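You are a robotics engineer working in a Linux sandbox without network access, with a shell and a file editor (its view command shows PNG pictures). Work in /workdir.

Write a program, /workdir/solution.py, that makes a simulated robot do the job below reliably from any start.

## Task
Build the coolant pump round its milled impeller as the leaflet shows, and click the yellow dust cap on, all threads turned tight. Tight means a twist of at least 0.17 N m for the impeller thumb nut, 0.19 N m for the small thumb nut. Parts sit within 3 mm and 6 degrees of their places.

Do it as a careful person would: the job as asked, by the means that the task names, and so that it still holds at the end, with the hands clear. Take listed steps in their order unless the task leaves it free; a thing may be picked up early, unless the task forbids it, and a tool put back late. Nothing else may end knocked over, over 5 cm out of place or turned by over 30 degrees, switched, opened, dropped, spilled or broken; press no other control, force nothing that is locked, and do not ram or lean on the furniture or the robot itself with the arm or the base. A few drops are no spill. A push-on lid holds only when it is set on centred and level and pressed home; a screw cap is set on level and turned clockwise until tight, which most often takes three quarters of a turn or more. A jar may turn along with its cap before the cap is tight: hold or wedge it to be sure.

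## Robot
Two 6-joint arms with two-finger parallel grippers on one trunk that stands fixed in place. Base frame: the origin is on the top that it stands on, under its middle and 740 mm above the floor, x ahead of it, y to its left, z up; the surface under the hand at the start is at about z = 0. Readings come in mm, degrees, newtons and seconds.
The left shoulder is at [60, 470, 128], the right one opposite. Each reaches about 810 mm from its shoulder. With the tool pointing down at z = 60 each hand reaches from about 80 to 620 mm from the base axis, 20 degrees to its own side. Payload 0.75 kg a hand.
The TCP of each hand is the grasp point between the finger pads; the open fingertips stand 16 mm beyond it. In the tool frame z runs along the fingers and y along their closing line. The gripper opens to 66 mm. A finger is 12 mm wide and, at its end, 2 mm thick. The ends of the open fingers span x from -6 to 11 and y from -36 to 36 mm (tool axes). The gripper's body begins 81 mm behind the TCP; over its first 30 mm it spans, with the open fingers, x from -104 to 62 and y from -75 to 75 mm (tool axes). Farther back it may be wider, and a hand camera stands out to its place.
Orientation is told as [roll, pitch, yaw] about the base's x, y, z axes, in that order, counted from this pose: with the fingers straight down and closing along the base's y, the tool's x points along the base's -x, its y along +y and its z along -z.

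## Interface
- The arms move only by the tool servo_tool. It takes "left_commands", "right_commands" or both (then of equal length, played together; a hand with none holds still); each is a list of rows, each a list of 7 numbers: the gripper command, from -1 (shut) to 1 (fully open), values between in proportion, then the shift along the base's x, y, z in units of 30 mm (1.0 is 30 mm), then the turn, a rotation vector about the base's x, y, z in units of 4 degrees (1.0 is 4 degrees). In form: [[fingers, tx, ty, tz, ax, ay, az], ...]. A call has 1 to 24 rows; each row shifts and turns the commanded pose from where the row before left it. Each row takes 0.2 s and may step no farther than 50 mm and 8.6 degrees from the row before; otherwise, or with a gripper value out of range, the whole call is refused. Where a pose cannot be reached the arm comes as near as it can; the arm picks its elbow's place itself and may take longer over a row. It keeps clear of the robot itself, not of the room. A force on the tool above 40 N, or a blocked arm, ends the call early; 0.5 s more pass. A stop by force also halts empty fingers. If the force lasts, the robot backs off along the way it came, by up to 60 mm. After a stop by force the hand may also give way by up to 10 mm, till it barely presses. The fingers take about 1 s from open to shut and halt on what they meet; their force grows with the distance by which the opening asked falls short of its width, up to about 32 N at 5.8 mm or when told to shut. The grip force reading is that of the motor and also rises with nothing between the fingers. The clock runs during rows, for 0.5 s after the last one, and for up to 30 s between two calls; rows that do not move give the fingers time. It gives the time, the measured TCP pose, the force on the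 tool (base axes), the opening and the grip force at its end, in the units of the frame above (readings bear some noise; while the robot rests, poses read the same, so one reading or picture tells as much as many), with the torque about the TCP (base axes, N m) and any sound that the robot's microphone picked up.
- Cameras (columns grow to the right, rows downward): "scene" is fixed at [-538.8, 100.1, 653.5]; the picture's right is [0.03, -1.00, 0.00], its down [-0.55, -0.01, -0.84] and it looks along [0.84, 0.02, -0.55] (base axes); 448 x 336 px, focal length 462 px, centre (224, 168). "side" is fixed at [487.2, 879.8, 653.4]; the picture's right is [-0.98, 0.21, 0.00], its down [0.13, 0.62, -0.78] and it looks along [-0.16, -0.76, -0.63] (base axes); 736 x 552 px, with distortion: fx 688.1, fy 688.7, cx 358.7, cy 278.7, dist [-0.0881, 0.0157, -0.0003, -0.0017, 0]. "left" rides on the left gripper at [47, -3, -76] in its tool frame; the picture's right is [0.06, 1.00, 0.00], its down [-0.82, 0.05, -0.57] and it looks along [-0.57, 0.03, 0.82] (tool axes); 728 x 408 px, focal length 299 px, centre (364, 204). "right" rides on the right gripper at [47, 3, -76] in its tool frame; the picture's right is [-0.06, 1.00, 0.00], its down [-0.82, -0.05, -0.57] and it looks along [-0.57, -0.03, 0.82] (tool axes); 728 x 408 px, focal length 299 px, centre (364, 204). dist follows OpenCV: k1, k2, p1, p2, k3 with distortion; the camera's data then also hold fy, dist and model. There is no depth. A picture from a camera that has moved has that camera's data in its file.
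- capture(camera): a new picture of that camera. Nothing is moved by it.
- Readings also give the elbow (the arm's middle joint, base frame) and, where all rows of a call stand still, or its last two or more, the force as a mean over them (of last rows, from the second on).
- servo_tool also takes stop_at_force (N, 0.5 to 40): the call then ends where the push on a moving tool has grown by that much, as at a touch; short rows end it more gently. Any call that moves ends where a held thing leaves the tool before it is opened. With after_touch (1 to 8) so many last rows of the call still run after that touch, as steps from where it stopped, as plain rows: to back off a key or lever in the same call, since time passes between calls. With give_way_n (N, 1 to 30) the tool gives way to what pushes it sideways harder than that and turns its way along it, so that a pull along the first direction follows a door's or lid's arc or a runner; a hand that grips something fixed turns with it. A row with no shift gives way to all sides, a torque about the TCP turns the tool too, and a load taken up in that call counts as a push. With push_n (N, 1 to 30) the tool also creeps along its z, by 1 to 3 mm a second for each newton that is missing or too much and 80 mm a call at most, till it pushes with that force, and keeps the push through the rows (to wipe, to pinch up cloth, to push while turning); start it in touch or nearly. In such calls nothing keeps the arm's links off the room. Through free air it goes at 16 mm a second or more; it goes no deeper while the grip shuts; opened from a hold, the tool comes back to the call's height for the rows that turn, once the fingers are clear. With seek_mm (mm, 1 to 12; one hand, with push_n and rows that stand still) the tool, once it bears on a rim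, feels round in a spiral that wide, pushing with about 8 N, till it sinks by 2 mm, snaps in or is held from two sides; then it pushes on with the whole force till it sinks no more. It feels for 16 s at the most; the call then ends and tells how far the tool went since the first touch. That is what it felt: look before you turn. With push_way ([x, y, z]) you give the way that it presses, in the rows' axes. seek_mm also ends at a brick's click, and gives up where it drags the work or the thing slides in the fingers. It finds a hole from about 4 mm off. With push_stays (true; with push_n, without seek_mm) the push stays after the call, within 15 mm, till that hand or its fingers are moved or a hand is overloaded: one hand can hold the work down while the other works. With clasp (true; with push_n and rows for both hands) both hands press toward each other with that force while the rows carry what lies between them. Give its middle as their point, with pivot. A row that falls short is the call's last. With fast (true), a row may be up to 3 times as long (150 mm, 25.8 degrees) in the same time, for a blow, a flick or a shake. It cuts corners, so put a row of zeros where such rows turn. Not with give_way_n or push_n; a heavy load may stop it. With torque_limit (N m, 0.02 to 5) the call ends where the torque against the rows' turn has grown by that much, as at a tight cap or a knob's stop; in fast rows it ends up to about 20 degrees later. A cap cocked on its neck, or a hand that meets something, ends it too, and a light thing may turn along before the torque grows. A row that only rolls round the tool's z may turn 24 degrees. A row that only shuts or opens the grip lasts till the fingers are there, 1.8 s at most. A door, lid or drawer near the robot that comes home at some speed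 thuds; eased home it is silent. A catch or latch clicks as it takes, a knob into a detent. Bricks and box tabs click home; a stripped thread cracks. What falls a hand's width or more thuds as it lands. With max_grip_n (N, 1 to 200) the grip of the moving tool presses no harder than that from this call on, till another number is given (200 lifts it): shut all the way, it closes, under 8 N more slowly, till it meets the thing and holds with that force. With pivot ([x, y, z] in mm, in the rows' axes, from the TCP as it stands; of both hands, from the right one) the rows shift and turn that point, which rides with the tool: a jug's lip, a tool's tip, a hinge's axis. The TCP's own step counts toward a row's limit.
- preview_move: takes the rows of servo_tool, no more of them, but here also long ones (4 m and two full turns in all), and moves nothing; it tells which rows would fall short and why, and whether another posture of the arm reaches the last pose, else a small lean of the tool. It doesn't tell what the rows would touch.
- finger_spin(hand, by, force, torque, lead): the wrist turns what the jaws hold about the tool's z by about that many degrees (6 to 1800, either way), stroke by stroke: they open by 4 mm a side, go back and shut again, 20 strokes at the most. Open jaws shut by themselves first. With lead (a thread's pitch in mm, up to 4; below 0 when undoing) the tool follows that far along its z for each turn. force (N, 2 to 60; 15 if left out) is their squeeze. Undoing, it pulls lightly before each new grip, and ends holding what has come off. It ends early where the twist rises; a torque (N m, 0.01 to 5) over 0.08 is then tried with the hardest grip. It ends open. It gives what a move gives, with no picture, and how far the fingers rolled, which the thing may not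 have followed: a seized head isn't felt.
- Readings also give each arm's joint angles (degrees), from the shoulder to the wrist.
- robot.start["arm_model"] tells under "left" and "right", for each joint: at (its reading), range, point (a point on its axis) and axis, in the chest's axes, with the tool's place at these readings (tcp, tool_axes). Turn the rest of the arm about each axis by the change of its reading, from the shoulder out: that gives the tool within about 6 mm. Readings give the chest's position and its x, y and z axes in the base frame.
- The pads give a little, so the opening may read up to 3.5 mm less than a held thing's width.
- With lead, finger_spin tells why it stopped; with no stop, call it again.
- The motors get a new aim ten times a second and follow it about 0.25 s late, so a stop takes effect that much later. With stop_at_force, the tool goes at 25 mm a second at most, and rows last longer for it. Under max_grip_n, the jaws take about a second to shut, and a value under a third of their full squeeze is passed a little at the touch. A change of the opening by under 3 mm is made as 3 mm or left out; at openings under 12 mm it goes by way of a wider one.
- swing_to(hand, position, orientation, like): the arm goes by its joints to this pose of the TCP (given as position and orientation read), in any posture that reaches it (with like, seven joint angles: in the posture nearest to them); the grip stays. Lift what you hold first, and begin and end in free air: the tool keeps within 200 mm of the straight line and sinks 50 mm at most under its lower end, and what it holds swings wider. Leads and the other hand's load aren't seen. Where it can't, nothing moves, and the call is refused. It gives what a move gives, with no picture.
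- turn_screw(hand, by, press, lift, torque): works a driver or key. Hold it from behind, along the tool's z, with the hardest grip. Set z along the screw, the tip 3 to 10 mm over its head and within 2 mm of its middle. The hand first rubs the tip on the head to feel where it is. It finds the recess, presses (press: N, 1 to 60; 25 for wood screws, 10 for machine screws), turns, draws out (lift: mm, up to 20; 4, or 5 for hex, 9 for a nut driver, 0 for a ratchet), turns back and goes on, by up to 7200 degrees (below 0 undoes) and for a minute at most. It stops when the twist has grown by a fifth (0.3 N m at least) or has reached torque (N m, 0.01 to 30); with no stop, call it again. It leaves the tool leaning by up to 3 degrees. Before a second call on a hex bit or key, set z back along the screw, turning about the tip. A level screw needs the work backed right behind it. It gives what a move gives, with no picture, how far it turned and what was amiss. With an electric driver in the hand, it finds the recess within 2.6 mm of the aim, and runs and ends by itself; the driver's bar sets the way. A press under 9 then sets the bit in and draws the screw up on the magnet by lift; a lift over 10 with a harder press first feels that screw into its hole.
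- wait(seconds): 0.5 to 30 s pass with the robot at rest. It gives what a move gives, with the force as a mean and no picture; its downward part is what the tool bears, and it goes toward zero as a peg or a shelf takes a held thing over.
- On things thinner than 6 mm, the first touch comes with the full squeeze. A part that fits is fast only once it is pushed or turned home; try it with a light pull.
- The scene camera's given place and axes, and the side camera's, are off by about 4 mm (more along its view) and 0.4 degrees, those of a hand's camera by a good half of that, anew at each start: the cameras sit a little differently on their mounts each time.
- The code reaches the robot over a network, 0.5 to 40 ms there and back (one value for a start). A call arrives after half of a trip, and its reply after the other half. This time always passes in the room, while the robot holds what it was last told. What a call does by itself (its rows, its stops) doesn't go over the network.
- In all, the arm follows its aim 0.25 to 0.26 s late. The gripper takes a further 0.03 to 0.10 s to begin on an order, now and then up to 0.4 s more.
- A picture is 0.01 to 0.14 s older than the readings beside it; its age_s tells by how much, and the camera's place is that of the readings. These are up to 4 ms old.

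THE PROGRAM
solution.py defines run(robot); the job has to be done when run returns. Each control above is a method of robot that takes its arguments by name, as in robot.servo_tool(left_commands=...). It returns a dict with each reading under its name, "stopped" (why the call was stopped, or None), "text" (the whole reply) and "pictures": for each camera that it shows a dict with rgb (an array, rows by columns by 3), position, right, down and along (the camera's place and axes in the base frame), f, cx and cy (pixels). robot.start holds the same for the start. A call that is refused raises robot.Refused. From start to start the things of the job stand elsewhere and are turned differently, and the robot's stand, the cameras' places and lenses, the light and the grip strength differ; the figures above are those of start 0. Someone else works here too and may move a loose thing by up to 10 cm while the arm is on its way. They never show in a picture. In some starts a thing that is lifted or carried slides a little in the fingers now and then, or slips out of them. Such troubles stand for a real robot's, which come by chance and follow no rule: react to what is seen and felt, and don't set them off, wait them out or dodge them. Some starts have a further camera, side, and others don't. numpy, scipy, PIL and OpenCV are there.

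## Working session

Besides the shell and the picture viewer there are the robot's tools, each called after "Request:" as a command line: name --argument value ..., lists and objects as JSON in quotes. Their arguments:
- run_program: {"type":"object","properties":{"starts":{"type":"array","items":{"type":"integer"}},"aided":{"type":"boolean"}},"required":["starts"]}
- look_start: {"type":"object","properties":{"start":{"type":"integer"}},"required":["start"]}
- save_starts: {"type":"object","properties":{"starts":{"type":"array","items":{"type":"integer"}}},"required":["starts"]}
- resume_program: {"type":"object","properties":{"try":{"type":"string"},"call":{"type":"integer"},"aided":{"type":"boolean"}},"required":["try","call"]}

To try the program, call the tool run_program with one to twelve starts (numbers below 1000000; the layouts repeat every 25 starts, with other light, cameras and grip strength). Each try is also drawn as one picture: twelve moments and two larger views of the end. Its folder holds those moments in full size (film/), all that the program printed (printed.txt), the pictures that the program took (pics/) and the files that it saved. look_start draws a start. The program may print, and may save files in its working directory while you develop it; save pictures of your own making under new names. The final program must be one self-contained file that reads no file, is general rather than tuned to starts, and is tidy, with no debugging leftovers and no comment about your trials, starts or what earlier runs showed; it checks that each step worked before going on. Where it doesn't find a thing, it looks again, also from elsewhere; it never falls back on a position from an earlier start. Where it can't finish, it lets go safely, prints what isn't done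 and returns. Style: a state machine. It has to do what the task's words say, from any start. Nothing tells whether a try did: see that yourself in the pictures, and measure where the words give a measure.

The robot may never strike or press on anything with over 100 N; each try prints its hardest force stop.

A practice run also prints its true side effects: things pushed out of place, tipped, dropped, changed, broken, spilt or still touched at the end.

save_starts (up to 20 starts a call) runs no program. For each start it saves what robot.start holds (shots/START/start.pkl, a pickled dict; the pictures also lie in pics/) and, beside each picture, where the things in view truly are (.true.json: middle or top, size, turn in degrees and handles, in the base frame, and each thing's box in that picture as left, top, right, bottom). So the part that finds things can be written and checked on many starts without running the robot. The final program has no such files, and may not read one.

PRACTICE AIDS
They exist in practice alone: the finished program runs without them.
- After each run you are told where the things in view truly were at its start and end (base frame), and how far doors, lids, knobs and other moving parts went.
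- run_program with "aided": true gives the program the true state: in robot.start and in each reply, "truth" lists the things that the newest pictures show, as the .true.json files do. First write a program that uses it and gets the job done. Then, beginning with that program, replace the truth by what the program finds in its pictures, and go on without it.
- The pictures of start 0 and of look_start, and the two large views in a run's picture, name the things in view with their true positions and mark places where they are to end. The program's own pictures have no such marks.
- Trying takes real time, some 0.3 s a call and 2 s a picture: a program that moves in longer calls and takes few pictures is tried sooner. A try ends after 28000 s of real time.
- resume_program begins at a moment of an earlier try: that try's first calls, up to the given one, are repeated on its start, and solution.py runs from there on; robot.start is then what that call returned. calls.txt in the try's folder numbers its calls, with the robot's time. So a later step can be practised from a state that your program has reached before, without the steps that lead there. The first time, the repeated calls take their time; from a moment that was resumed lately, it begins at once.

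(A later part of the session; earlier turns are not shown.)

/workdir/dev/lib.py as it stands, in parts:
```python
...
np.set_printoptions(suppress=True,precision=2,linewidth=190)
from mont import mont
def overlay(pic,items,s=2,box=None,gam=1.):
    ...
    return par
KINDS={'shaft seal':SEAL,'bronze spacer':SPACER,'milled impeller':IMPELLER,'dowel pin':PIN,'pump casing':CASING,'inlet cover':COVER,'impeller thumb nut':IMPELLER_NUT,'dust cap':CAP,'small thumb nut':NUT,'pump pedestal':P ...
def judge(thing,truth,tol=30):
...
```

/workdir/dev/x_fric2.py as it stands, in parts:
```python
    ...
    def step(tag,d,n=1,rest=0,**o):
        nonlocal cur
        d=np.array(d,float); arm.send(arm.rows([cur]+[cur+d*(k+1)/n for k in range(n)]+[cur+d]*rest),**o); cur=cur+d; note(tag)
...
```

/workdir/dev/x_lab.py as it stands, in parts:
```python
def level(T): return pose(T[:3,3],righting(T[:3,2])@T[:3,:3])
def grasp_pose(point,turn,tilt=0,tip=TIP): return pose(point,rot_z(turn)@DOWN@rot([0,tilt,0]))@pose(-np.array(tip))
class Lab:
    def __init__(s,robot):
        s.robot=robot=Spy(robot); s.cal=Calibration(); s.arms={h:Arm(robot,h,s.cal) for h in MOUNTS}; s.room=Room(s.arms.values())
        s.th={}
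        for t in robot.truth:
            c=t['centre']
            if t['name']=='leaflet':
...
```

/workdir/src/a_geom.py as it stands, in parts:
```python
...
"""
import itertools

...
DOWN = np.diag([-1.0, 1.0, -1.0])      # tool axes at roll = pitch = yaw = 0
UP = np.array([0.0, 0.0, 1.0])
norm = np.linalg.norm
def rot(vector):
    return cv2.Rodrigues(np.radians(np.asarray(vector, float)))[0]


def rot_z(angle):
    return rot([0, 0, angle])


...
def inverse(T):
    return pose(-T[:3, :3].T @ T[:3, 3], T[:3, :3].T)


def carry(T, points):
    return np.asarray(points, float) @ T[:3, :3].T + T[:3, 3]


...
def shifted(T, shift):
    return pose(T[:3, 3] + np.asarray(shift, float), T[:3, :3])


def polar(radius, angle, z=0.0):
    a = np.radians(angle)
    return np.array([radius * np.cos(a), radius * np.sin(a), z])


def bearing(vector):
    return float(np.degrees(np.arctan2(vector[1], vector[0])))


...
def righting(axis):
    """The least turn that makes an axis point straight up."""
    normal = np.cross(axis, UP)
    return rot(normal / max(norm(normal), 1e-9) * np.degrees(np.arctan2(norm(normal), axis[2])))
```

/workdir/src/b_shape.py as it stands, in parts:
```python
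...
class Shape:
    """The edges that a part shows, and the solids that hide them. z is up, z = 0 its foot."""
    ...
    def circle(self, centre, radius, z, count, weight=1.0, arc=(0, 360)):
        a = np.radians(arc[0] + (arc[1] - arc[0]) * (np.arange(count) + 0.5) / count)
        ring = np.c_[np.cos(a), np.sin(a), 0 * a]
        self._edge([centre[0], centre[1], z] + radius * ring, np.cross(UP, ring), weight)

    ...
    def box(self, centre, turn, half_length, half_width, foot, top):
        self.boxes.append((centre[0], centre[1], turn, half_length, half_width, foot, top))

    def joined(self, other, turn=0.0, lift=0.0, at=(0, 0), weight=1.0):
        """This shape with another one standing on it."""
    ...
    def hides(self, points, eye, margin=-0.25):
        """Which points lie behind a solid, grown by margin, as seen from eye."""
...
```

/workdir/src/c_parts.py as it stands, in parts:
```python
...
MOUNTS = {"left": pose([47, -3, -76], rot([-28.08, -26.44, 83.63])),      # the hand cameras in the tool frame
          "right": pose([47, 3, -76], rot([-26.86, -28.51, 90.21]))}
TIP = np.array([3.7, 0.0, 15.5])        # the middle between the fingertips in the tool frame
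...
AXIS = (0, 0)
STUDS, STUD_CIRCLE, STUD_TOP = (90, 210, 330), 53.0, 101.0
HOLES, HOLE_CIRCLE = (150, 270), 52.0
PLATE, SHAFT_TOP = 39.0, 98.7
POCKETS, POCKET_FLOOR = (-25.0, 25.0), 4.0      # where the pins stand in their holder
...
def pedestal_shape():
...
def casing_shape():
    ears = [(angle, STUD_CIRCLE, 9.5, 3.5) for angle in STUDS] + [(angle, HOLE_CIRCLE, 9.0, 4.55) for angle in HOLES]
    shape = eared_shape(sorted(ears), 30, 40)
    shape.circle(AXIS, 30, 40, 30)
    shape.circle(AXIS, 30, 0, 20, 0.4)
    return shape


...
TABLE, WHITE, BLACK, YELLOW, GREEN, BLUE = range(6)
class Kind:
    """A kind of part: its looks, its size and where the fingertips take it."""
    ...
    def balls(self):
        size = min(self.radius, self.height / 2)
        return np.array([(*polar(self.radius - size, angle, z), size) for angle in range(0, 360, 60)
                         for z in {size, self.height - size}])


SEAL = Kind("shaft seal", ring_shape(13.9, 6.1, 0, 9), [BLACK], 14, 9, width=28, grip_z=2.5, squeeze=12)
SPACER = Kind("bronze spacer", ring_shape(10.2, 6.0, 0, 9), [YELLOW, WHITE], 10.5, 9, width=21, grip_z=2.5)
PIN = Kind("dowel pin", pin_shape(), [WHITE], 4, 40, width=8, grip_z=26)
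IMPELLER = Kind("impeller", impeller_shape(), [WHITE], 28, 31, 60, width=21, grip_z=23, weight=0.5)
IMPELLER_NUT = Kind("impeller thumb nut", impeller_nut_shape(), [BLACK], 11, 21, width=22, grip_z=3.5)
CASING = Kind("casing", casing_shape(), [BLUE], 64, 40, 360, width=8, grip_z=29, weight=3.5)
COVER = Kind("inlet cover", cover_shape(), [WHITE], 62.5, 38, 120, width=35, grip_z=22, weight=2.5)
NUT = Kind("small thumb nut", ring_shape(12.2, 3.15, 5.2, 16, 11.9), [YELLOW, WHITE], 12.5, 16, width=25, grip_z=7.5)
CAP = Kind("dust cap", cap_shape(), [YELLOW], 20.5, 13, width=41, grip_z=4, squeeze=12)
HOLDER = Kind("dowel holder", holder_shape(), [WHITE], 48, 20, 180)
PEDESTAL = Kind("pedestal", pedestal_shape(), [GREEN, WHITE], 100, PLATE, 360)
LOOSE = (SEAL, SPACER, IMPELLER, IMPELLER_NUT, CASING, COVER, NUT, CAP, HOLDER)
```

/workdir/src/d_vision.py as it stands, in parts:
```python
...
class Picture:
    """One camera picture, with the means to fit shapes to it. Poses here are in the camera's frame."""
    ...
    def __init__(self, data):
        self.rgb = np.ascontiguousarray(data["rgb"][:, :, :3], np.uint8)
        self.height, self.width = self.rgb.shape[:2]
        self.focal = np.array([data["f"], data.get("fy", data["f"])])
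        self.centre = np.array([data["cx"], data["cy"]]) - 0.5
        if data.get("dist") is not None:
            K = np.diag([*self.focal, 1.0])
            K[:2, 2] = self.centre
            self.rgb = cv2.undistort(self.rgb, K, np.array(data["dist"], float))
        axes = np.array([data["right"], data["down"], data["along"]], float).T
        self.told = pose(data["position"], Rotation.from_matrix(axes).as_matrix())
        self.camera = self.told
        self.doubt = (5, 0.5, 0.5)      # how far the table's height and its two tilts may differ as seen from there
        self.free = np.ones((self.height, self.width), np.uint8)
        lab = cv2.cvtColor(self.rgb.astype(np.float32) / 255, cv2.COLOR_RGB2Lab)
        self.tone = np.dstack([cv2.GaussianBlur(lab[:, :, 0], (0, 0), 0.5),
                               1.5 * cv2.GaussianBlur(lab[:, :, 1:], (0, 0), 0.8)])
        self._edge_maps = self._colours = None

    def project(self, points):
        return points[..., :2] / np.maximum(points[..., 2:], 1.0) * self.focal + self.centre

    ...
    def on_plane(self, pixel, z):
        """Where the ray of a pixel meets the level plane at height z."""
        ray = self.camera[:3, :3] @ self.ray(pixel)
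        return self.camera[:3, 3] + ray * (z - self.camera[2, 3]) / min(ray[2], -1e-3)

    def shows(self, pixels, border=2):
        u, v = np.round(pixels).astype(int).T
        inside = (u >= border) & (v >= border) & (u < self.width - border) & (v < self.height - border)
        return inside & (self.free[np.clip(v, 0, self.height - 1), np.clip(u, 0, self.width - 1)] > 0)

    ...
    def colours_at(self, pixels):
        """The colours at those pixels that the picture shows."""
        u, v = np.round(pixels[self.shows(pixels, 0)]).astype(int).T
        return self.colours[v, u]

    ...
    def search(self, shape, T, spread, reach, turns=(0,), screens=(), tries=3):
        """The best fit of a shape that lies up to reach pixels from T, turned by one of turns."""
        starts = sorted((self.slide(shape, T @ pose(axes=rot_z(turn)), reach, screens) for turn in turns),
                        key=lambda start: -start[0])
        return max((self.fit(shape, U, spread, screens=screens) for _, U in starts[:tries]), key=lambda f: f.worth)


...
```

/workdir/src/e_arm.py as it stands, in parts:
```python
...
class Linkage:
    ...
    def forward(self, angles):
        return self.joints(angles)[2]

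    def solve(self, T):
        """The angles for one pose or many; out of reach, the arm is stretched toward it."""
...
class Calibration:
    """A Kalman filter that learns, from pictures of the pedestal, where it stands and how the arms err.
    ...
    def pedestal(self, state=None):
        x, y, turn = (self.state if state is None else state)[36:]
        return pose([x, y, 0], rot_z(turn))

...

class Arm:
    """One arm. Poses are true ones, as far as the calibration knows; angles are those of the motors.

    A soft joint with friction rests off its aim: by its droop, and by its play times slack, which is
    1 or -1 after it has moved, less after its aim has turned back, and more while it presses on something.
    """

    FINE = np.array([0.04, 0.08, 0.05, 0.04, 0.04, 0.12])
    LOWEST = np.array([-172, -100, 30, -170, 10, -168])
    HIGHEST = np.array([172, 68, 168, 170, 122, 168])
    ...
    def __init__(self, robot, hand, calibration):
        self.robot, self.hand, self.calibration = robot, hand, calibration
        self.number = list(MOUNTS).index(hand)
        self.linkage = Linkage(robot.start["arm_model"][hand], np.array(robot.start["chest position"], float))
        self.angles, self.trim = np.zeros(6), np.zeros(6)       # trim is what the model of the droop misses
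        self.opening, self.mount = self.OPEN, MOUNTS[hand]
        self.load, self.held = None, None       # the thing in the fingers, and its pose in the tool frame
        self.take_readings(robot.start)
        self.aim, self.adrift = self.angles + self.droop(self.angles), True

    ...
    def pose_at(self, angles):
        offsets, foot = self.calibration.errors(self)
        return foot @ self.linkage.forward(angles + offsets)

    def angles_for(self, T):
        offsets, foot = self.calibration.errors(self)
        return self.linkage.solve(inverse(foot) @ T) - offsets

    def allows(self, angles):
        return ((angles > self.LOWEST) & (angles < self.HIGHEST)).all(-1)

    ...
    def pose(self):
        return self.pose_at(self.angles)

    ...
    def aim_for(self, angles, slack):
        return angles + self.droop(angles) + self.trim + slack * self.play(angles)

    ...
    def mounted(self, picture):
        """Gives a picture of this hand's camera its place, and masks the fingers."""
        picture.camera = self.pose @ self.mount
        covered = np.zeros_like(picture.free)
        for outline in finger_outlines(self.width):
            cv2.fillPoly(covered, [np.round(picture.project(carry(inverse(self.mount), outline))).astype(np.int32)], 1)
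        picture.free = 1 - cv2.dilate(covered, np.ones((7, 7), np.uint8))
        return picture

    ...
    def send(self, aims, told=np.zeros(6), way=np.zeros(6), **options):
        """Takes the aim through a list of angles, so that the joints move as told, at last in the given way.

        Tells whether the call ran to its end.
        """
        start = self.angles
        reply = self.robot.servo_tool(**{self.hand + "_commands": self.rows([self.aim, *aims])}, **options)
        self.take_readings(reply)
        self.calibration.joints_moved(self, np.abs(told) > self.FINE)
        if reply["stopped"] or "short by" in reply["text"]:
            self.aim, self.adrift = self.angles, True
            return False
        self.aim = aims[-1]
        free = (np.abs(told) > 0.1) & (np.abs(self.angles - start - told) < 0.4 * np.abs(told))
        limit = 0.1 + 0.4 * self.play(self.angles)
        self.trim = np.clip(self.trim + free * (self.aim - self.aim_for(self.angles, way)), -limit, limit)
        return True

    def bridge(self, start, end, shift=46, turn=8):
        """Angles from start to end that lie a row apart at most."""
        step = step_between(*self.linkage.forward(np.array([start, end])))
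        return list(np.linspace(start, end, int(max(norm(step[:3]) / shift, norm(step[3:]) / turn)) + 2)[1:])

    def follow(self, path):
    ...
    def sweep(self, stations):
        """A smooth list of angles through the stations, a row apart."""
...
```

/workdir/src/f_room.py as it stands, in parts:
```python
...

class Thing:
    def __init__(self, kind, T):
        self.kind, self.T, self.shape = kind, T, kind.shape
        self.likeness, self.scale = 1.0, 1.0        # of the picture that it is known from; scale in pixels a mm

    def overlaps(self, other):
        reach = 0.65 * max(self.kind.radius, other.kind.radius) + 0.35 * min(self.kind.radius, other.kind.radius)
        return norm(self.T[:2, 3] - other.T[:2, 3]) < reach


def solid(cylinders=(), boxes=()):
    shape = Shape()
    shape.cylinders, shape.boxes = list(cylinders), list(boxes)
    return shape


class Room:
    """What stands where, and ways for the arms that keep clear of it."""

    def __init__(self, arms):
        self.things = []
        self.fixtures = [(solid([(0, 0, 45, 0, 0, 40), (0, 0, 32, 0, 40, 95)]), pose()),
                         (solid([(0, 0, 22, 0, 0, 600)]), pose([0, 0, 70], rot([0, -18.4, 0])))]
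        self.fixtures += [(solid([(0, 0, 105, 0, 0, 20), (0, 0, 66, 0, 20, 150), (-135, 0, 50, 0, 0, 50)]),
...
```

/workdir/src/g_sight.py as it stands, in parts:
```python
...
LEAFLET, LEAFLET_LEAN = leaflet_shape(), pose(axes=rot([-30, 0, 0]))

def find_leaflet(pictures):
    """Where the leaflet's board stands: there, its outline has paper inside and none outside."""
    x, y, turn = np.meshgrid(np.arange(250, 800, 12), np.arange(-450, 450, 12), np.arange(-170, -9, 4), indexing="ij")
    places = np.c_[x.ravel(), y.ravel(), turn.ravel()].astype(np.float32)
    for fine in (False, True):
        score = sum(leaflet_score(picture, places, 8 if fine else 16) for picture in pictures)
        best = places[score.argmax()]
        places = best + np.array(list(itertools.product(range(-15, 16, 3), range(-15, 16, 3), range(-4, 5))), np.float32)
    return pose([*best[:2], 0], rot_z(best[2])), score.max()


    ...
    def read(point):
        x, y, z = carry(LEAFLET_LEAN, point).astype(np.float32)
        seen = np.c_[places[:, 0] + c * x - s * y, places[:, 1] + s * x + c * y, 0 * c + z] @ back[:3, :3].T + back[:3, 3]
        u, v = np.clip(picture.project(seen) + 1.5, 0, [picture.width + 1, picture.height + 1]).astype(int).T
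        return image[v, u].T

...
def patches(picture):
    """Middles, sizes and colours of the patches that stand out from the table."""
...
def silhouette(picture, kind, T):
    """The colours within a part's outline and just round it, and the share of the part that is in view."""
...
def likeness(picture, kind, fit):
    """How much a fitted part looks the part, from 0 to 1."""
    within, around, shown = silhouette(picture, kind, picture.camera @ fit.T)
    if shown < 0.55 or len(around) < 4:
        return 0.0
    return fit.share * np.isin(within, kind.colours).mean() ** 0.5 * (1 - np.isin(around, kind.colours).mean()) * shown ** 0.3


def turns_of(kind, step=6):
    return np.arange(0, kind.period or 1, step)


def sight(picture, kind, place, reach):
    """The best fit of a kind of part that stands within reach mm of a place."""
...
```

View /workdir/tmp/a.png

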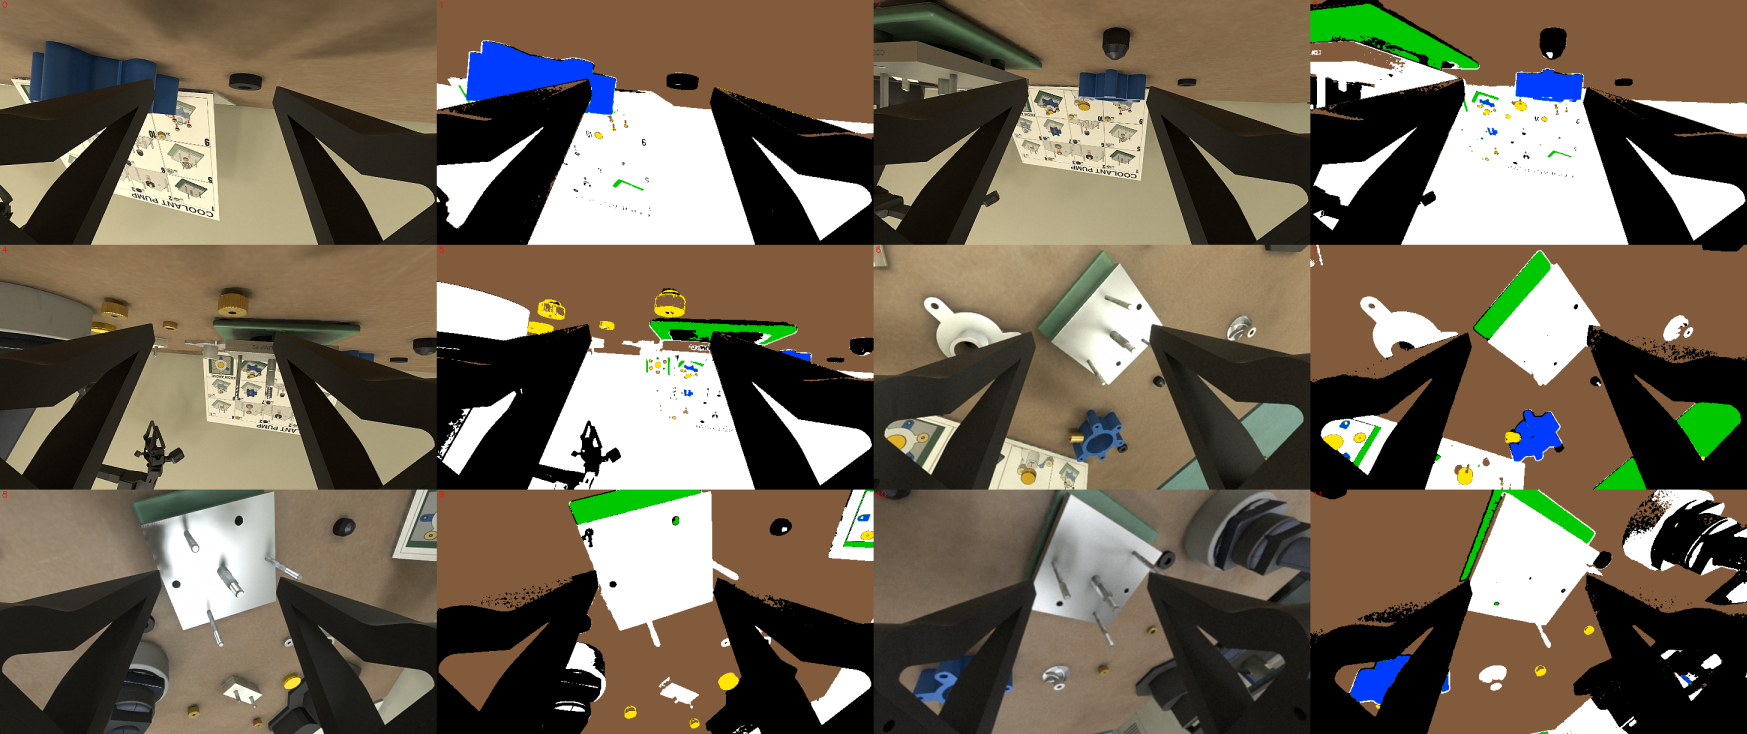

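```bash
cd /workdir; git init -q 2>/dev/null; mv src/g_sight.py src/f_sight.py; rm src/f_room.py; python3 - <<'E'
s=open('src/f_sight.py').read()
s=s.replace('''def find_leaflet(pictures):''','''class Thing:
    """A part at a pose, with how like it it looked and at how many pixels a mm."""

    def __init__(self, kind, T, likeness=1.0, scale=1.0):
        self.kind, self.T, self.likeness, self.scale = kind, T, likeness, scale

    @property
    def worth(self):
        return self.likeness * min(self.scale, 1.5) ** 0.5

    def overlaps(self, other):
        small, large = sorted((self.kind.radius, other.kind.radius))
        return norm(self.T[:2, 3] - other.T[:2, 3]) < 0.6 * large + 0.4 * small + 5 / min(self.scale, other.scale)


def hidden(points, eye, screens, margin=3):
    result = np.zeros(len(points), bool)
    for shape, T in screens:
        result |= shape.hides(carry(inverse(T), points), carry(inverse(T), eye), margin)
    return result


def find_leaflet(pictures):''')
s=s[:s.index('def turns_of')]
s+='''def sight(picture, kind, place, reach, turns=None):
    """The best fit of a kind of part that stands on the table within reach mm of a pose."""
    T = inverse(picture.camera) @ place
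    scale = picture.scale_at(place[:3, 3])
    fit = picture.search(kind.shape, T, (20, 20, *picture.doubt, 10 if kind.period else 0.1), 2 + reach * scale,
                         turns or range(0, kind.period or 1, 6), tries=6 if kind.period == 360 else 3)
    return Thing(kind, level(picture.camera @ fit.T), likeness(picture, kind, fit), scale)


def sightings(picture, kinds, screens):
    """The parts of these kinds that a picture shows, the likeliest first."""
    eye, found, tried = picture.camera[:3, 3], [], []
    for middle, area, shares in patches(picture):
        for kind in kinds:
            place = picture.on_plane(middle, kind.height / 2)
            scale = picture.scale_at(place)
            size = area / scale ** 2 / kind.radius ** 2
            if GREEN in kind.colours:
                fits = shares[GREEN] > 0.01 and shares[WHITE] > 0.2 and 0.1 < size < 4
            else:
                fits = shares[kind.colours].sum() > 0.4 and 0.4 < size < 7.5 - min(kind.radius, 45) / 9
            if (fits and scale * kind.radius > 3.5 and eye[2] > 0.55 * norm(place[:2] - eye[:2]) and norm(place[:2]) < 800
                    and not any(other is kind and norm(place - spot) < 0.3 * kind.radius for other, spot in tried)
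                    and not hidden([place], eye, screens)[0]):
                tried.append((kind, place))
                found.append(sight(picture, kind, pose(place * [1, 1, 0]), kind.radius * (0.5 + 0.5 * (GREEN in kind.colours))))
    chosen = []
    for thing in sorted(found, key=lambda thing: -thing.likeness - thing.kind.radius / 300):
        bulky = [(other.kind.shape, other.T) for other in chosen if other.kind.radius > 2 * thing.kind.radius]
        if (thing.likeness > 0.33 and not any(thing.overlaps(other) for other in chosen)
                and not hidden([thing.T[:3, 3] + UP * thing.kind.height / 2], eye, bulky)[0]):
            chosen.append(thing)
    return chosen


def pins_in(picture, holder):
    """The pins that stand in a holder; from afar, both are taken to be there."""
    back, pins = inverse(picture.camera), []
    for x in POCKETS:
        T = holder.T @ pose([x, 0, POCKET_FLOOR])
        fit = picture.fit(PIN.shape, back @ T, (0.6, 0.6, 0.2, 2, 2, 0.1), (2.5, 1.5, 1.5), [(HOLDER.shape, back @ holder.T)])
        note(f"  pin share {fit.share:.2f} n {fit.count:.0f} scale {holder.scale:.2f}", level=2)  #dbg
        if fit.count < 10 or holder.scale < 1:
            pins.append(Thing(PIN, T, 0.3, holder.scale))
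        elif fit.share > 0.4:
            pins.append(Thing(PIN, picture.camera @ fit.T, fit.share, holder.scale))
    return pins


'''
open('src/f_sight.py','w').write(s)

s=open('src/a_geom.py').read()
s=s.rstrip()+'''


def level(T):
    return pose(T[:3, 3], righting(T[:3, 2]) @ T[:3, :3])


'''
open('src/a_geom.py','w').write(s)

s=open('src/d_vision.py').read()
s=s.replace('''    def shows(self''','''    def scale_at(self, points):
        """Pixels a mm at points of the room."""
        return self.focal[0] / np.maximum(carry(inverse(self.camera), points)[..., 2], 60)

    def shows(self''')
s=s.replace("""        self.told = pose(data["position"], Rotation.from_matrix(axes).as_matrix())
        self.camera = self.told
""","""        self.camera = pose(data["position"], Rotation.from_matrix(axes).as_matrix())
""")
open('src/d_vision.py','w').write(s)

s=open('src/c_parts.py').read()
s=s.replace('''    shape.circle(AXIS, 30, 0, 20, 0.4)
''','''    shape.circle(AXIS, 30, 0, 20, 0.4)
    shape.box(polar(60, 30), 30, 22, 7, 13, 27)
''')
s=s.replace('''PEDESTAL = Kind("pedestal", pedestal_shape(), [GREEN, WHITE], 100, PLATE, 360)
''','')
open('src/c_parts.py','w').write(s)

s=open('src/e_arm.py').read()
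s=s.replace('''class Arm:
''','''class Trouble(Exception):
    """A move did not go as it should."""


class Dropped(Trouble):
    """The load has left the fingers."""


class Arm:
''')
s=s.replace('''        if reply["stopped"] or "short by" in reply["text"]:
            self.aim, self.adrift = self.angles, True
            return False
''','''        if reply["stopped"] or "short by" in reply["text"]:
            note("  stopped:", reply["stopped"] or reply["text"][reply["text"].index("short by") - 150:][:250], level=2 if options else 0)  #dbg
            self.aim, self.adrift = self.angles, True
            self.check_load()
            return False
''')
s=s.replace('''        self.trim = np.clip(self.trim + free * (self.aim - self.aim_for(self.angles, way)), -limit, limit)
        return True
''','''        self.trim = np.clip(self.trim + free * (self.aim - self.aim_for(self.angles, way)), -limit, limit)
        self.check_load()
        return True

    def check_load(self):
        if self.load and (self.width < 0.4 * self.load.kind.width or "held thing left" in (self.reply["stopped"] or "")):
            raise Dropped(f"the {self.load.kind.name} has slipped out of the fingers")
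''')
s=s.replace('''        picture.camera = self.pose @ self.mount
''','''        picture.camera, picture.doubt = self.pose @ self.mount, (2, 0.4, 0.4) if self.calibrated else (15, 4, 4)
''')
s=s.replace('''        self.opening, self.mount = self.OPEN, MOUNTS[hand]
''','''        self.opening, self.mount, self.calibrated = self.OPEN, MOUNTS[hand], False
''')
open('src/e_arm.py','w').write(s)
E
cat > src/g_room.py <<'E'
# ---------------------------------------------------------------------- room

def solid(cylinders=(), boxes=()):
    shape = Shape()
    shape.cylinders, shape.boxes = list(cylinders), list(boxes)
    return shape


class Room:
    """What stands where, and ways for the arms that keep clear of it."""

    CELL = 15
    CELLS = np.stack(np.meshgrid(np.arange(-330, 751, CELL), np.arange(-690, 751, CELL), [0.0], indexing="ij"), -1)[:, :, 0]

    def __init__(self, arms):
        self.things = []
        self.pedestal = Thing(Kind("pedestal", pedestal_shape(), [GREEN, WHITE], 100, PLATE, 360), None)
        self.bare = np.zeros(self.CELLS.shape[:2], bool)        # where the table's top has been seen
        self.searched = np.zeros_like(self.bare)                # what has been seen well since a search began
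        self.fixtures = [(solid([(0, 0, 45, 0, 0, 40), (0, 0, 32, 0, 40, 95)]), pose()),
                         (solid([(0, 0, 22, 0, 0, 600)]), pose([0, 0, 70], rot([0, -18.4, 0])))]
        self.fixtures += [(solid([(0, 0, 105, 0, 0, 20), (0, 0, 80, 0, 20, 150), (-135, 0, 50, 0, 0, 50)]),
                           pose(arm.linkage.shoulder * [1, 1, 0])) for arm in arms]

    def add_leaflet(self, T):
        """Enters the leaflet's board, its foot, and the wall behind it."""
        self.fixtures += [(solid(boxes=[(0, 0, 0, 218, 8, 0, 312)]), T @ LEAFLET_LEAN),
                          (solid(boxes=[(0, 100, 0, 215, 100, 0, 3), (0, 830, 0, 1200, 600, 0, 1200)]), T)]

    def screens(self):
        return self.fixtures + [(self.pedestal.kind.shape, self.pedestal.T)] * (self.pedestal.T is not None)

    def forget(self, thing):
        self.things = [other for other in self.things if other is not thing]

    def in_view(self, picture, points, least_scale):
        """Which points a picture shows, steeply and large enough."""
        eye, scale = picture.camera[:3, 3], picture.scale_at(points)
        seen = carry(inverse(picture.camera), points)
        shown = (seen[:, 2] > 60) & (scale > least_scale) & (eye[2] > 0.6 * norm(points[:, :2] - eye[:2], axis=1))
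        shown[shown] = picture.shows(picture.project(seen[shown]), 8)
        shown[shown] = ~hidden(points[shown], eye, self.screens(), 10)
        return shown

    def observe(self, picture):
        """Takes in the loose parts that a picture shows, and forgets those that it shows to be gone. Returns the former."""
        cells = self.CELLS.reshape(-1, 3)
        shown = self.in_view(picture, cells, 0.3)
        colours = picture.colours_at(picture.project(carry(inverse(picture.camera), cells[shown])))
        self.bare.reshape(-1)[np.flatnonzero(shown)[colours == TABLE]] = True
        self.searched.reshape(-1)[shown & (picture.scale_at(cells) > 0.7)] = True
        for thing in [thing for thing in self.things if thing.kind is not PIN]:
            if self.in_view(picture, thing.T[None, :3, 3], min(0.8 * thing.scale, 1.0))[0]:
                within = silhouette(picture, thing.kind, thing.T)[0]
                if len(within) and (within == TABLE).mean() > 0.9:
                    self.forget(thing)
        seen = sightings(picture, LOOSE, self.screens())
        for new in list(seen):
            rivals = [thing for thing in self.things if thing.kind is not PIN and thing.overlaps(new)]
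            if new.scale > 1.2 and new.likeness > 0.5 or all(new.worth > 0.8 * thing.worth for thing in rivals):
                self.things = [thing for thing in self.things if thing not in rivals] + [new]
                if new.kind is HOLDER and new.likeness > 0.45:
                    pins = pins_in(picture, new)
                    self.things = [thing for thing in self.things if thing.kind is not PIN] + pins
                    seen += pins
        note_sightings(picture, seen)  #dbg
        return [thing for thing in seen if thing in self.things]

    def gap(self, middles, radii, but=()):
        """For each set of balls, how near it comes to anything."""
        least = np.full(len(middles), 100.0)
        low, high = middles.min((0, 1)) - 200, middles.max((0, 1)) + 200
        near = [(thing.kind.shape, thing.T) for thing in self.things
                if thing not in but and (thing.T[:3, 3] > low).all() and (thing.T[:3, 3] < high).all()]
        for shape, T in self.screens() + near:
            least = np.minimum(least, (shape.gap(carry(inverse(T), middles)) - radii).min(1))
        return least

    def clearance(self, arm, angles, width, but=(), load=True):
        return self.gap(*arm.balls(angles, width, load), but=but)

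    def route(self, arm, goal):
        """The shortest of a few ways to the angles goal that keeps clear and high, or else the clearest."""
        def raised(angles, height, radius):
            T = arm.linkage.forward(angles)
            T[2, 3] = max(T[2, 3], height)
            wrist = T[:3, 3] - arm.linkage.hand * T[:3, 2] - arm.linkage.shoulder
            now = norm(wrist[:2])
            wanted = min(max(now, 190), radius, np.sqrt(max(588 ** 2 - wrist[2] ** 2, 1e4)))
            return arm.linkage.solve(shifted(T, np.r_[wrist[:2] * (wanted / now - 1), 0]))

        def gaps(path):
            middles, radii = arm.balls(path, arm.width if arm.load else max(arm.width, arm.opening))
            return np.minimum(self.gap(middles, radii), (middles[..., 2] - radii).min(1) - 40)

        ends, best = gaps([arm.angles, goal]), (np.inf, None, 0)
        for height, radius in itertools.product((0, 140, 200, 260, 330), (600, 400, 300, 200)):
            stations = [raised(arm.angles, height, 600), raised(arm.angles, height, radius),
                        raised(goal, height, radius), raised(goal, height, 600), goal]
            path = arm.sweep(stations if height or radius < 600 else [goal])
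            if len(path) < best[0]:
                steps, free = np.arange(len(path)), gaps(path)
                wanted = np.minimum(45, np.minimum(ends[0] + 8 * steps, ends[1] + 8 * steps[::-1]))
                best = min(best, (len(path) + 4 * max((wanted - free).max(), 0), path, free.min()), key=lambda way: way[0])
        note(f"  route gap {best[2]:.0f} ends", ends, level=0 if best[2] < min(*ends, 25) - 5 else 3)  #dbg
        return best[1]


E
cat > src/h_plan.py <<'E'
# ------------------------------------------------------------------ planning

class Step:
    """A part and its seat on the pedestal. entry is how far above the seat it first meets what guides it."""

    def __init__(self, kind, place, entry, turns=range(0, 360, 15), pitch=0.0):
        self.kind, self.entry, self.pitch = kind, entry, pitch
        self.seats = [pose(place, rot_z(turn)) for turn in turns]


STEPS = [Step(SEAL, (0, 0, 40), SHAFT_TOP - 40),
         Step(SPACER, (0, 0, 49), SHAFT_TOP - 49),
         *(Step(PIN, polar(HOLE_CIRCLE, angle, 26), 14) for angle in HOLES),
         Step(IMPELLER, (0, 0, 58), SHAFT_TOP - 58, range(30, 390, 60)),
         Step(IMPELLER_NUT, (0, 0, 89), SHAFT_TOP - 89, pitch=1.25),
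         Step(CASING, (0, 0, 40), STUD_TOP - 40, [0]),
         Step(COVER, (0, 0, 80), STUD_TOP - 80, [0, 120, 240]),
         *(Step(NUT, polar(STUD_CIRCLE, angle, 88), STUD_TOP - 88, pitch=1.0) for angle in STUDS),
         Step(CAP, (0, 0, 107), 11)]

NEVER = 1e3     # the cost of what cannot be done


def tip_for(kind):
    """The point of the tool that is set on a part's axis or wall; nuts turn about the tool's own axis."""
    return TIP * [0, 1, 1] if kind in (NUT, IMPELLER_NUT) else TIP


def opening_for(kind):
    return min(kind.width + 21, Arm.OPEN)


def grasps(kind):
    """Tool poses in the part's frame, and how far each leans."""
    if kind is CASING:
        spots = [(polar(34, angle), angle + turn) for angle in range(0, 360, 60) for turn in (90, -90)]
    else:
        spots = [(np.zeros(3), turn) for turn in range(0, 360, 15)]
    leans = (0, -8, 8, -16, 16) if kind is CASING else (0, -8, 8, -16, 16, -24, 24, -30)
    poses = [pose(spot + UP * (kind.grip_z + abs(lean) / 13), rot_z(turn) @ DOWN @ rot([0, lean, 0])) @ pose(-tip_for(kind))
             for lean in leans for spot, turn in spots]
    return np.array(poses), np.repeat(np.abs(leans), len(spots))


class Planner:
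    """Chooses arms, grasps and places by their cost: for little room, a stretched elbow and a twisted wrist."""

    def __init__(self, arms, room):
        self.arms, self.room, self.banned = arms, room, []

    def costs(self, arm, poses, lifts, width, elbow, but=(), twist=0):
        """The cost of each tool pose, reached from the given offsets, with an elbow bent that far at least."""
        _, first, back = np.unique(np.round(poses.reshape(-1, 16) + 1e-4, 2), axis=0, return_index=True, return_inverse=True)
        ways = np.repeat(poses[first][:, None], lifts.shape[-2], 1)
        ways[..., :3, 3] += lifts[first] if lifts.ndim == 3 else lifts
        angles = arm.angles_for(ways)
        bend = angles[..., 2].min(1)
        possible = arm.allows(angles).all(1) & (bend > elbow)
        cost = np.full(len(ways), NEVER)
        if possible.any():
            room = self.room.clearance(arm, angles[possible].reshape(-1, 6), width, but, load=False)
            room = room.reshape(-1, ways.shape[1]).min(1)
            at = angles[possible, 0]
            cost[possible] = (np.interp(room, (-3, -2.9, 0, 4, 15), (NEVER, 40, 15, 4, 0)) + np.maximum(60 - bend[possible], 0) ** 2 / 25
                              + np.abs(at[:, 5] - twist) / 50 + np.maximum(np.abs(at[:, 5]) - 140, 0) / 3 + np.abs(at[:, 3]) / 10)
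        for other, T in self.banned:
            if other is arm:
                cost[norm((ways[:, 0] - T)[:, :3] * [40, 40, 40, 1], axis=(1, 2)) < 12] = NEVER
        return cost[back.ravel()]

    def seat_costs(self, arm, step, grips):
        """For each pose of the tool in the part's frame, the cost of setting the part on each of its seats."""
        poses = self.room.pedestal.T @ np.array(step.seats) @ grips[:, None]
        lifts = np.outer((0, 12, step.entry + 30), UP)
        return self.costs(arm, poses.reshape(-1, 4, 4), lifts, step.kind.width + 8, 44, twist=-60 * (step.pitch > 0)).reshape(len(grips), -1)

    def plan(self, thing, step, present=None):
        """The arm and the grasp for a thing, and whether they bring it to its seat or only to a better place."""
        kind, best = thing.kind, (NEVER, None)
        grips, leans = grasps(kind)
        but = [other for other in self.room.things if other is thing or kind is PIN and other.kind is HOLDER]
        for arm in self.arms:
            poses = thing.T @ grips
            lifts = -poses[:, None, :3, 2] * np.array([0, 15, kind.height - kind.grip_z + 40])[:, None]
            fetch = self.costs(arm, poses, lifts, opening_for(kind), 38, but) + (leans / 8) ** 2
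            if arm is present:
                fetch += np.minimum(norm(poses[:, :3, :3] - arm.pose[:3, :3], axis=(1, 2)) * 3, 1) - 3
            direct = fetch + self.seat_costs(arm, step, grips).min(1) + NEVER * (leans > 0) * (step.pitch > 0)
            for cost, straight in ((direct, True), (fetch + 30 + NEVER * (kind is PIN), False)):
                if cost.min() < best[0] and cost.min() < NEVER / 2:
                    best = cost.min(), (arm, grips[cost.argmin()], straight)
        return best

    def resting_place(self, arm, step):
        """A free, level pose for an arm's load, from where an upright hand can take it to its seat."""
        room, kind = self.room, step.kind
        grips, leans = grasps(kind)
        builder = min(self.arms, key=lambda other: self.seat_costs(other, step, grips[leans == 0]).min())
        free = cv2.distanceTransform(room.bare.astype(np.uint8), cv2.DIST_L2, 5) * room.CELL - kind.radius
        cells, free = room.CELLS[free > 10], free[free > 10]
        free = np.minimum(free + 15, room.gap(cells[:, None] + UP * 15, np.array([kind.radius])))
        cost = np.interp(free, (15, 30, 55), (NEVER, 8, 0)) + norm(cells[:, :2] - room.pedestal.T[:2, 3], axis=1) / 100
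        for other in (arm, builder):
            cost += np.interp(norm(cells[:, :2] - other.linkage.shoulder[:2], axis=1), (150, 230, 500, 580, 640), (50, 0, 0, 12, 50))
        best = (NEVER, None)
        for i in np.argsort(cost)[:12]:
            places = np.array([pose(cells[i], rot_z(turn)) for turn in range(0, 360, 15)])
            total = cost[i] + self.costs(arm, places @ inverse(arm.held), np.outer((0, 20, 60), UP), kind.width + 16, 38)
            total += self.costs(builder, places[0] @ grips[leans == 0], np.outer((0, 20, 60), UP), opening_for(kind), 42).min()
            best = min(best, (total.min(), places[total.argmin()]), key=lambda choice: choice[0])
        return best[1]

    def in_the_clear(self, arm, poses, least=40):
        """The angles of those poses that an arm can take with room to spare."""
        angles = arm.angles_for(np.array(poses))
        angles = angles[arm.allows(angles) & (angles[:, 2] > 38)]
        return angles[self.room.clearance(arm, angles, arm.OPEN) > least] if len(angles) else angles

    def round_shoulder(self, arm, radius, angle, height, twist=0):
        """An upright tool pose; the angle counts from straight ahead toward the other arm."""
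        angle *= -np.sign(arm.linkage.shoulder[1])
        return pose(arm.linkage.shoulder * [1, 1, 0] + polar(radius, angle, height), rot_z(angle + twist) @ DOWN)

    def parking(self, arm):
        poses = [self.round_shoulder(arm, radius, angle, 250) for radius in (210, 170) for angle in (45, 65, 85, 105)]
        return [*self.in_the_clear(arm, poses), arm.angles_for(poses[-1])][0]

    def pedestal_views(self, arm):
        """Angles from which an arm's camera sees the pedestal, from different sides."""
        middle = self.room.pedestal.T[:3, 3]
        way = bearing(middle - arm.linkage.shoulder)
        middle = middle - polar(max(norm((middle - arm.linkage.shoulder)[:2]) - 510, 0), way)
        return self.in_the_clear(arm, [pose(middle - polar(60, way + turn) + UP * height, rot_z(way + turn) @ DOWN)
                                       for turn, height in ((0, 185), (70, 185), (-70, 185), (-35, 230), (35, 230), (0, 260))], 25)

    def lookout(self, pictures, hints):
        """The arm and the angles from which most is seen of what has not been searched, above all near the hints."""
        cells = self.room.CELLS[::2, ::2][~self.room.searched[::2, ::2]]
        cells = cells[self.room.gap(cells[:, None] + UP, np.zeros(1)) > 5]
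        interest = sum(weight * np.exp(-(norm(cells[:, :2] - place[:2], axis=1) / spread) ** 2) for place, spread, weight in hints)
        best = (0.5, None, None)
        for arm in self.arms:
            picture = copy.copy(pictures[arm.hand])
            poses = [self.round_shoulder(arm, radius, angle, 230, twist) for radius in (220, 340, 460)
                     for angle in range(-25, 140, 20) for twist in range(-150, 151, 60)]
            for angles in self.in_the_clear(arm, poses):
                picture.camera = arm.pose_at(angles) @ arm.mount
                gain = interest[self.room.in_view(picture, cells, 0.75)].sum() / (1 + np.abs(angles - arm.angles).max() / 400)
                best = max(best, (gain, arm, angles), key=lambda choice: choice[0])
        return best[1:]


E
sed -i 's/^import itertools/import copy\nimport itertools/' src/a_geom.py
cat > dev/lib_dbg.py <<'E'
def note(*a,level=0): pass
def note_sightings(*a): pass
E
sed -i "s#^from mont import mont#from mont import mont\nexec(open('/workdir/dev/lib_dbg.py').read())#; s/'pump pedestal':PEDESTAL,//" dev/lib.py
cat > tmp/p1.py <<'E'
import sys; sys.path.insert(0,'/workdir/dev')
from lib import *
TR=pickle.load(open('/workdir/tmp/truth.pkl','rb'))
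class R_:
    def __init__(s,n): s.start=pickle.load(open(f'/workdir/shots/{n}/start.pkl','rb'))
def world(n):
    r=R_(n); cal=Calibration(); arms=[Arm(r,h,cal) for h in MOUNTS]; room=Room(arms)
    t=[t for t in TR[n] if t['name']=='leaflet'][0]; room.add_leaflet(pose([*t['centre'][:2],0],rot_z(t['yaw']))@pose([0,-96,0]))
    pic=Picture(r.start['pictures']['scene']); tp=[t for t in TR[n] if t['name']=='pump pedestal']
    room.pedestal.T=pose([*tp[0]['centre'][:2],0],rot_z(tp[0]['yaw'])) if tp else sightings(pic,[room.pedestal.kind],room.fixtures)[0].T
    room.observe(pic); room.observe(Picture(r.start['pictures']['side'])); room.things=[]
    for t in TR[n]:
        if t['name'] in KINDS: room.things.append(Thing(KINDS[t['name']],pose([*t['centre'][:2],t['foot_top_z'][0]],rot_z(t['yaw']))))
    return r,arms,room,Planner(arms,room)
if __name__=='__main__':
  for n in range(25):
    r,arms,room,P=world(n); out=[]; t0=time.time()
    for st in STEPS:
        c=[t for t in room.things if t.kind is st.kind]
        if not c: out.append('  ?    '); continue
        th=c[0]; cost,pl=P.plan(th,st); room.forget(th)
        if pl is None: out.append('NONE%s'%th.T[:2,3]); continue
        arm,G,direct=pl; s='%s%+3.0f:%2.0f'%(arm.hand[0],np.degrees(np.arcsin(G[2,0])),cost)
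        if not direct:
            arm.load,arm.held=th,inverse(G); T=P.resting_place(arm,st); arm.load=None
            if T is None: s+='>NOREST'
            else:
                th.T=T; cost,pl=P.plan(th,st); s+='>%s%s%.0f'%(pl[0].hand[0],'' if pl[2] else '!!',cost)
        out.append(s); k=room.pedestal.kind; seat=st.seats[0]; k.shape=k.shape.joined(st.kind.shape,bearing(seat[:3,0]),seat[2,3],seat[:2,3],.5)
    print('%2d'%n,' '.join(out),'%.0fs'%(time.time()-t0))
E
python3 tmp/p1.py
```

```text
 0 l-16:13 l +0: 7 l-16: 9 l-30:17 l +0: 2 l +0: 3 l-16:19 l-16: 7 l +0: 3 l +0: 3 l +0: 2 l -8: 4 1s
 1 l +0: 6 l +0: 7 l -8: 4 l-24:10 l +0: 2 l +0: 3 l-16:24 l +0: 2 l +0: 3 l +0: 4 l +0: 2 l-24:14 1s
 2 l +0: 6 l +0: 7 r-16:10 r-16: 6 l +0: 2 l +0: 3 l-16:23 l -8: 4 l +0: 6 l +0: 3 r +0:25 r-16: 8 1s
 3 l +0: 6 l -8: 7 l-16: 7   ?     l +0: 2 l +0: 3 l-16:20 r-16: 9 r +0:30>l6 l +0: 3 r +0:11 r-16: 8 1s
 4 l +8:10 l +0: 7 l -8: 2 r-16: 6 l-24:12 l +0: 3 l-16:21 r-16: 7 l +0: 6 r +0:30>l3 l +0: 2 r-16: 8 1s
 5 l +0: 7 l +0: 7 l -8: 2 l-16: 7 l +0: 2 l +0: 3 l-16:20 r-16:11 r +0:30>l4 l +0: 3 r +8:32>l2 r-16: 9 2s
 6 l +0: 6 l +0: 7 r -8: 4 r -8: 3 l +0: 2 l +0: 3 l +8:23 r -8: 4 r +0: 2 l +0: 4 l +0: 2 r +8: 7 1s
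 7 l +0: 6   ?     r-16:10 r-16: 6 l +0: 2 l +0: 3 l-16:20 r-16: 6 r +0:32>l6 r +0:30>l3 r +0:10 r-16: 9 2s
 8 l +0: 7 l +0: 7 l-24:13 l-30:15 l +0: 2 l +0: 3 l-16:22 l-16: 7 l +0: 3 l +0: 3 l +0: 4 l -8: 9 1s
 9 l +0: 6 l +0: 7 l -8: 2 l-16: 5 l +0: 2 l -8:33>l3 l +8:24 r-30:25 l +0: 3 l +0: 3 r +8:32>l2 l +0: 3 2s
10 l +0: 6 l +0: 7 r-16:10 r-16: 6 l +0: 2 l +0: 3 l-16:30 r-16: 8 l +0: 6 r +0:30>l3 l +0: 2 l +0: 3 1s
11 l +0: 6 l +0: 7 l +0: 1 l +0: 1 l-16: 7 l +0: 3 l-16:19 l-16: 7 l +0: 4 r +0:31>l3 r +0:30>l2 l +0: 3 2s
12 l +0: 7 l +0: 7 l -8: 2 r-16: 7 l +0: 2 r -8:31>l3 l-16:19 r-16: 9 r +0:30>l6 l +0: 3 r +0:11 r-16: 8 2s
13 l +0: 6 l +0: 7 r-16:10 r-16: 6 l +0: 2 l -8:32>l3 l +8:24 r-16: 6 r +0:30>l6 r +0:31>l3 l +0: 3 r-16: 8 2s
14 r +0:10 l -8: 7 r +0: 1 r +0: 1 l -8: 4 r +0: 3 l-16:22 r +0: 2 l +0:30>r2 r +0: 7 r +0: 3 r +8: 6 2s
15 l +0: 6 l -8: 7 r-30:25 r-16: 7 l +0: 2 l +0: 3 l-16:21 l +0: 2 r -8:31>l2 l +0: 3 r +0:30>l3 l-16: 9 2s
16 l +0: 8 l +0: 7 r-30:26 r-16: 7 l +0: 2 l +0: 3 l +8:23 l-16: 9 l +0: 2 l +0: 3 r +0:30>l3 r-24:15 1s
17 l +0: 7 l +0: 7 l-16: 9 l-24:11 l +0: 2 l-16:34>l3 l +8:24 l-16: 6 r +0:30>l3 r +8:35>l3 r +0:30>l2 l +0: 3 2s
18 l +0: 7 l +0: 7 l -8: 5 l-16: 7 l +0: 2 l +0: 3 l +8:23 l -8: 4 l +0: 3 l +0: 7 r +0:30>l2 l +0: 3 1s
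19 l-16:11 l +0: 7 r-16:10 r-16: 7 l +0: 2 l -8:34>l3 l-16:21 l -8: 4 l +0: 6 l +0: 3 r +0:10 r-16: 8 1s
20 l +0: 6 l +0: 7 l -8: 3 l-16: 9 l +0: 2 l +0: 8 l +8:24 l +0: 2 l +0: 3 l +0: 3 r +0:30>l2 r-30:25 1s
21 l +0: 6 l +0: 7 r -8: 3 r -8: 6 l +0: 2 l +0: 3 l-16:20 r -8: 4 r +0: 3 l +0: 3 r +0: 3 r -8: 4 1s
22 l +0: 6 l +0: 7 l -8: 2 l-16: 5 l +0: 2 l +0: 3 l-16:20 r-16: 9 l +0: 6 r +0:30>l4 r +0:11 r-16:10 1s
23 l +0: 6 l +0: 7 r-30:26 r-16: 7 l +0: 3 l +0: 3 l-16:21 l-16: 7 l +0: 2 l +0: 3 r +0:30>l3 r-24:15 1s
24 l +0: 8 l +0: 7 r-30:24 r-16: 7 l +0: 2 l +0: 4 l-16:20 l-16:10 r +0:30>l2 l +0: 3 l +0: 3 r-24:15 1s
```

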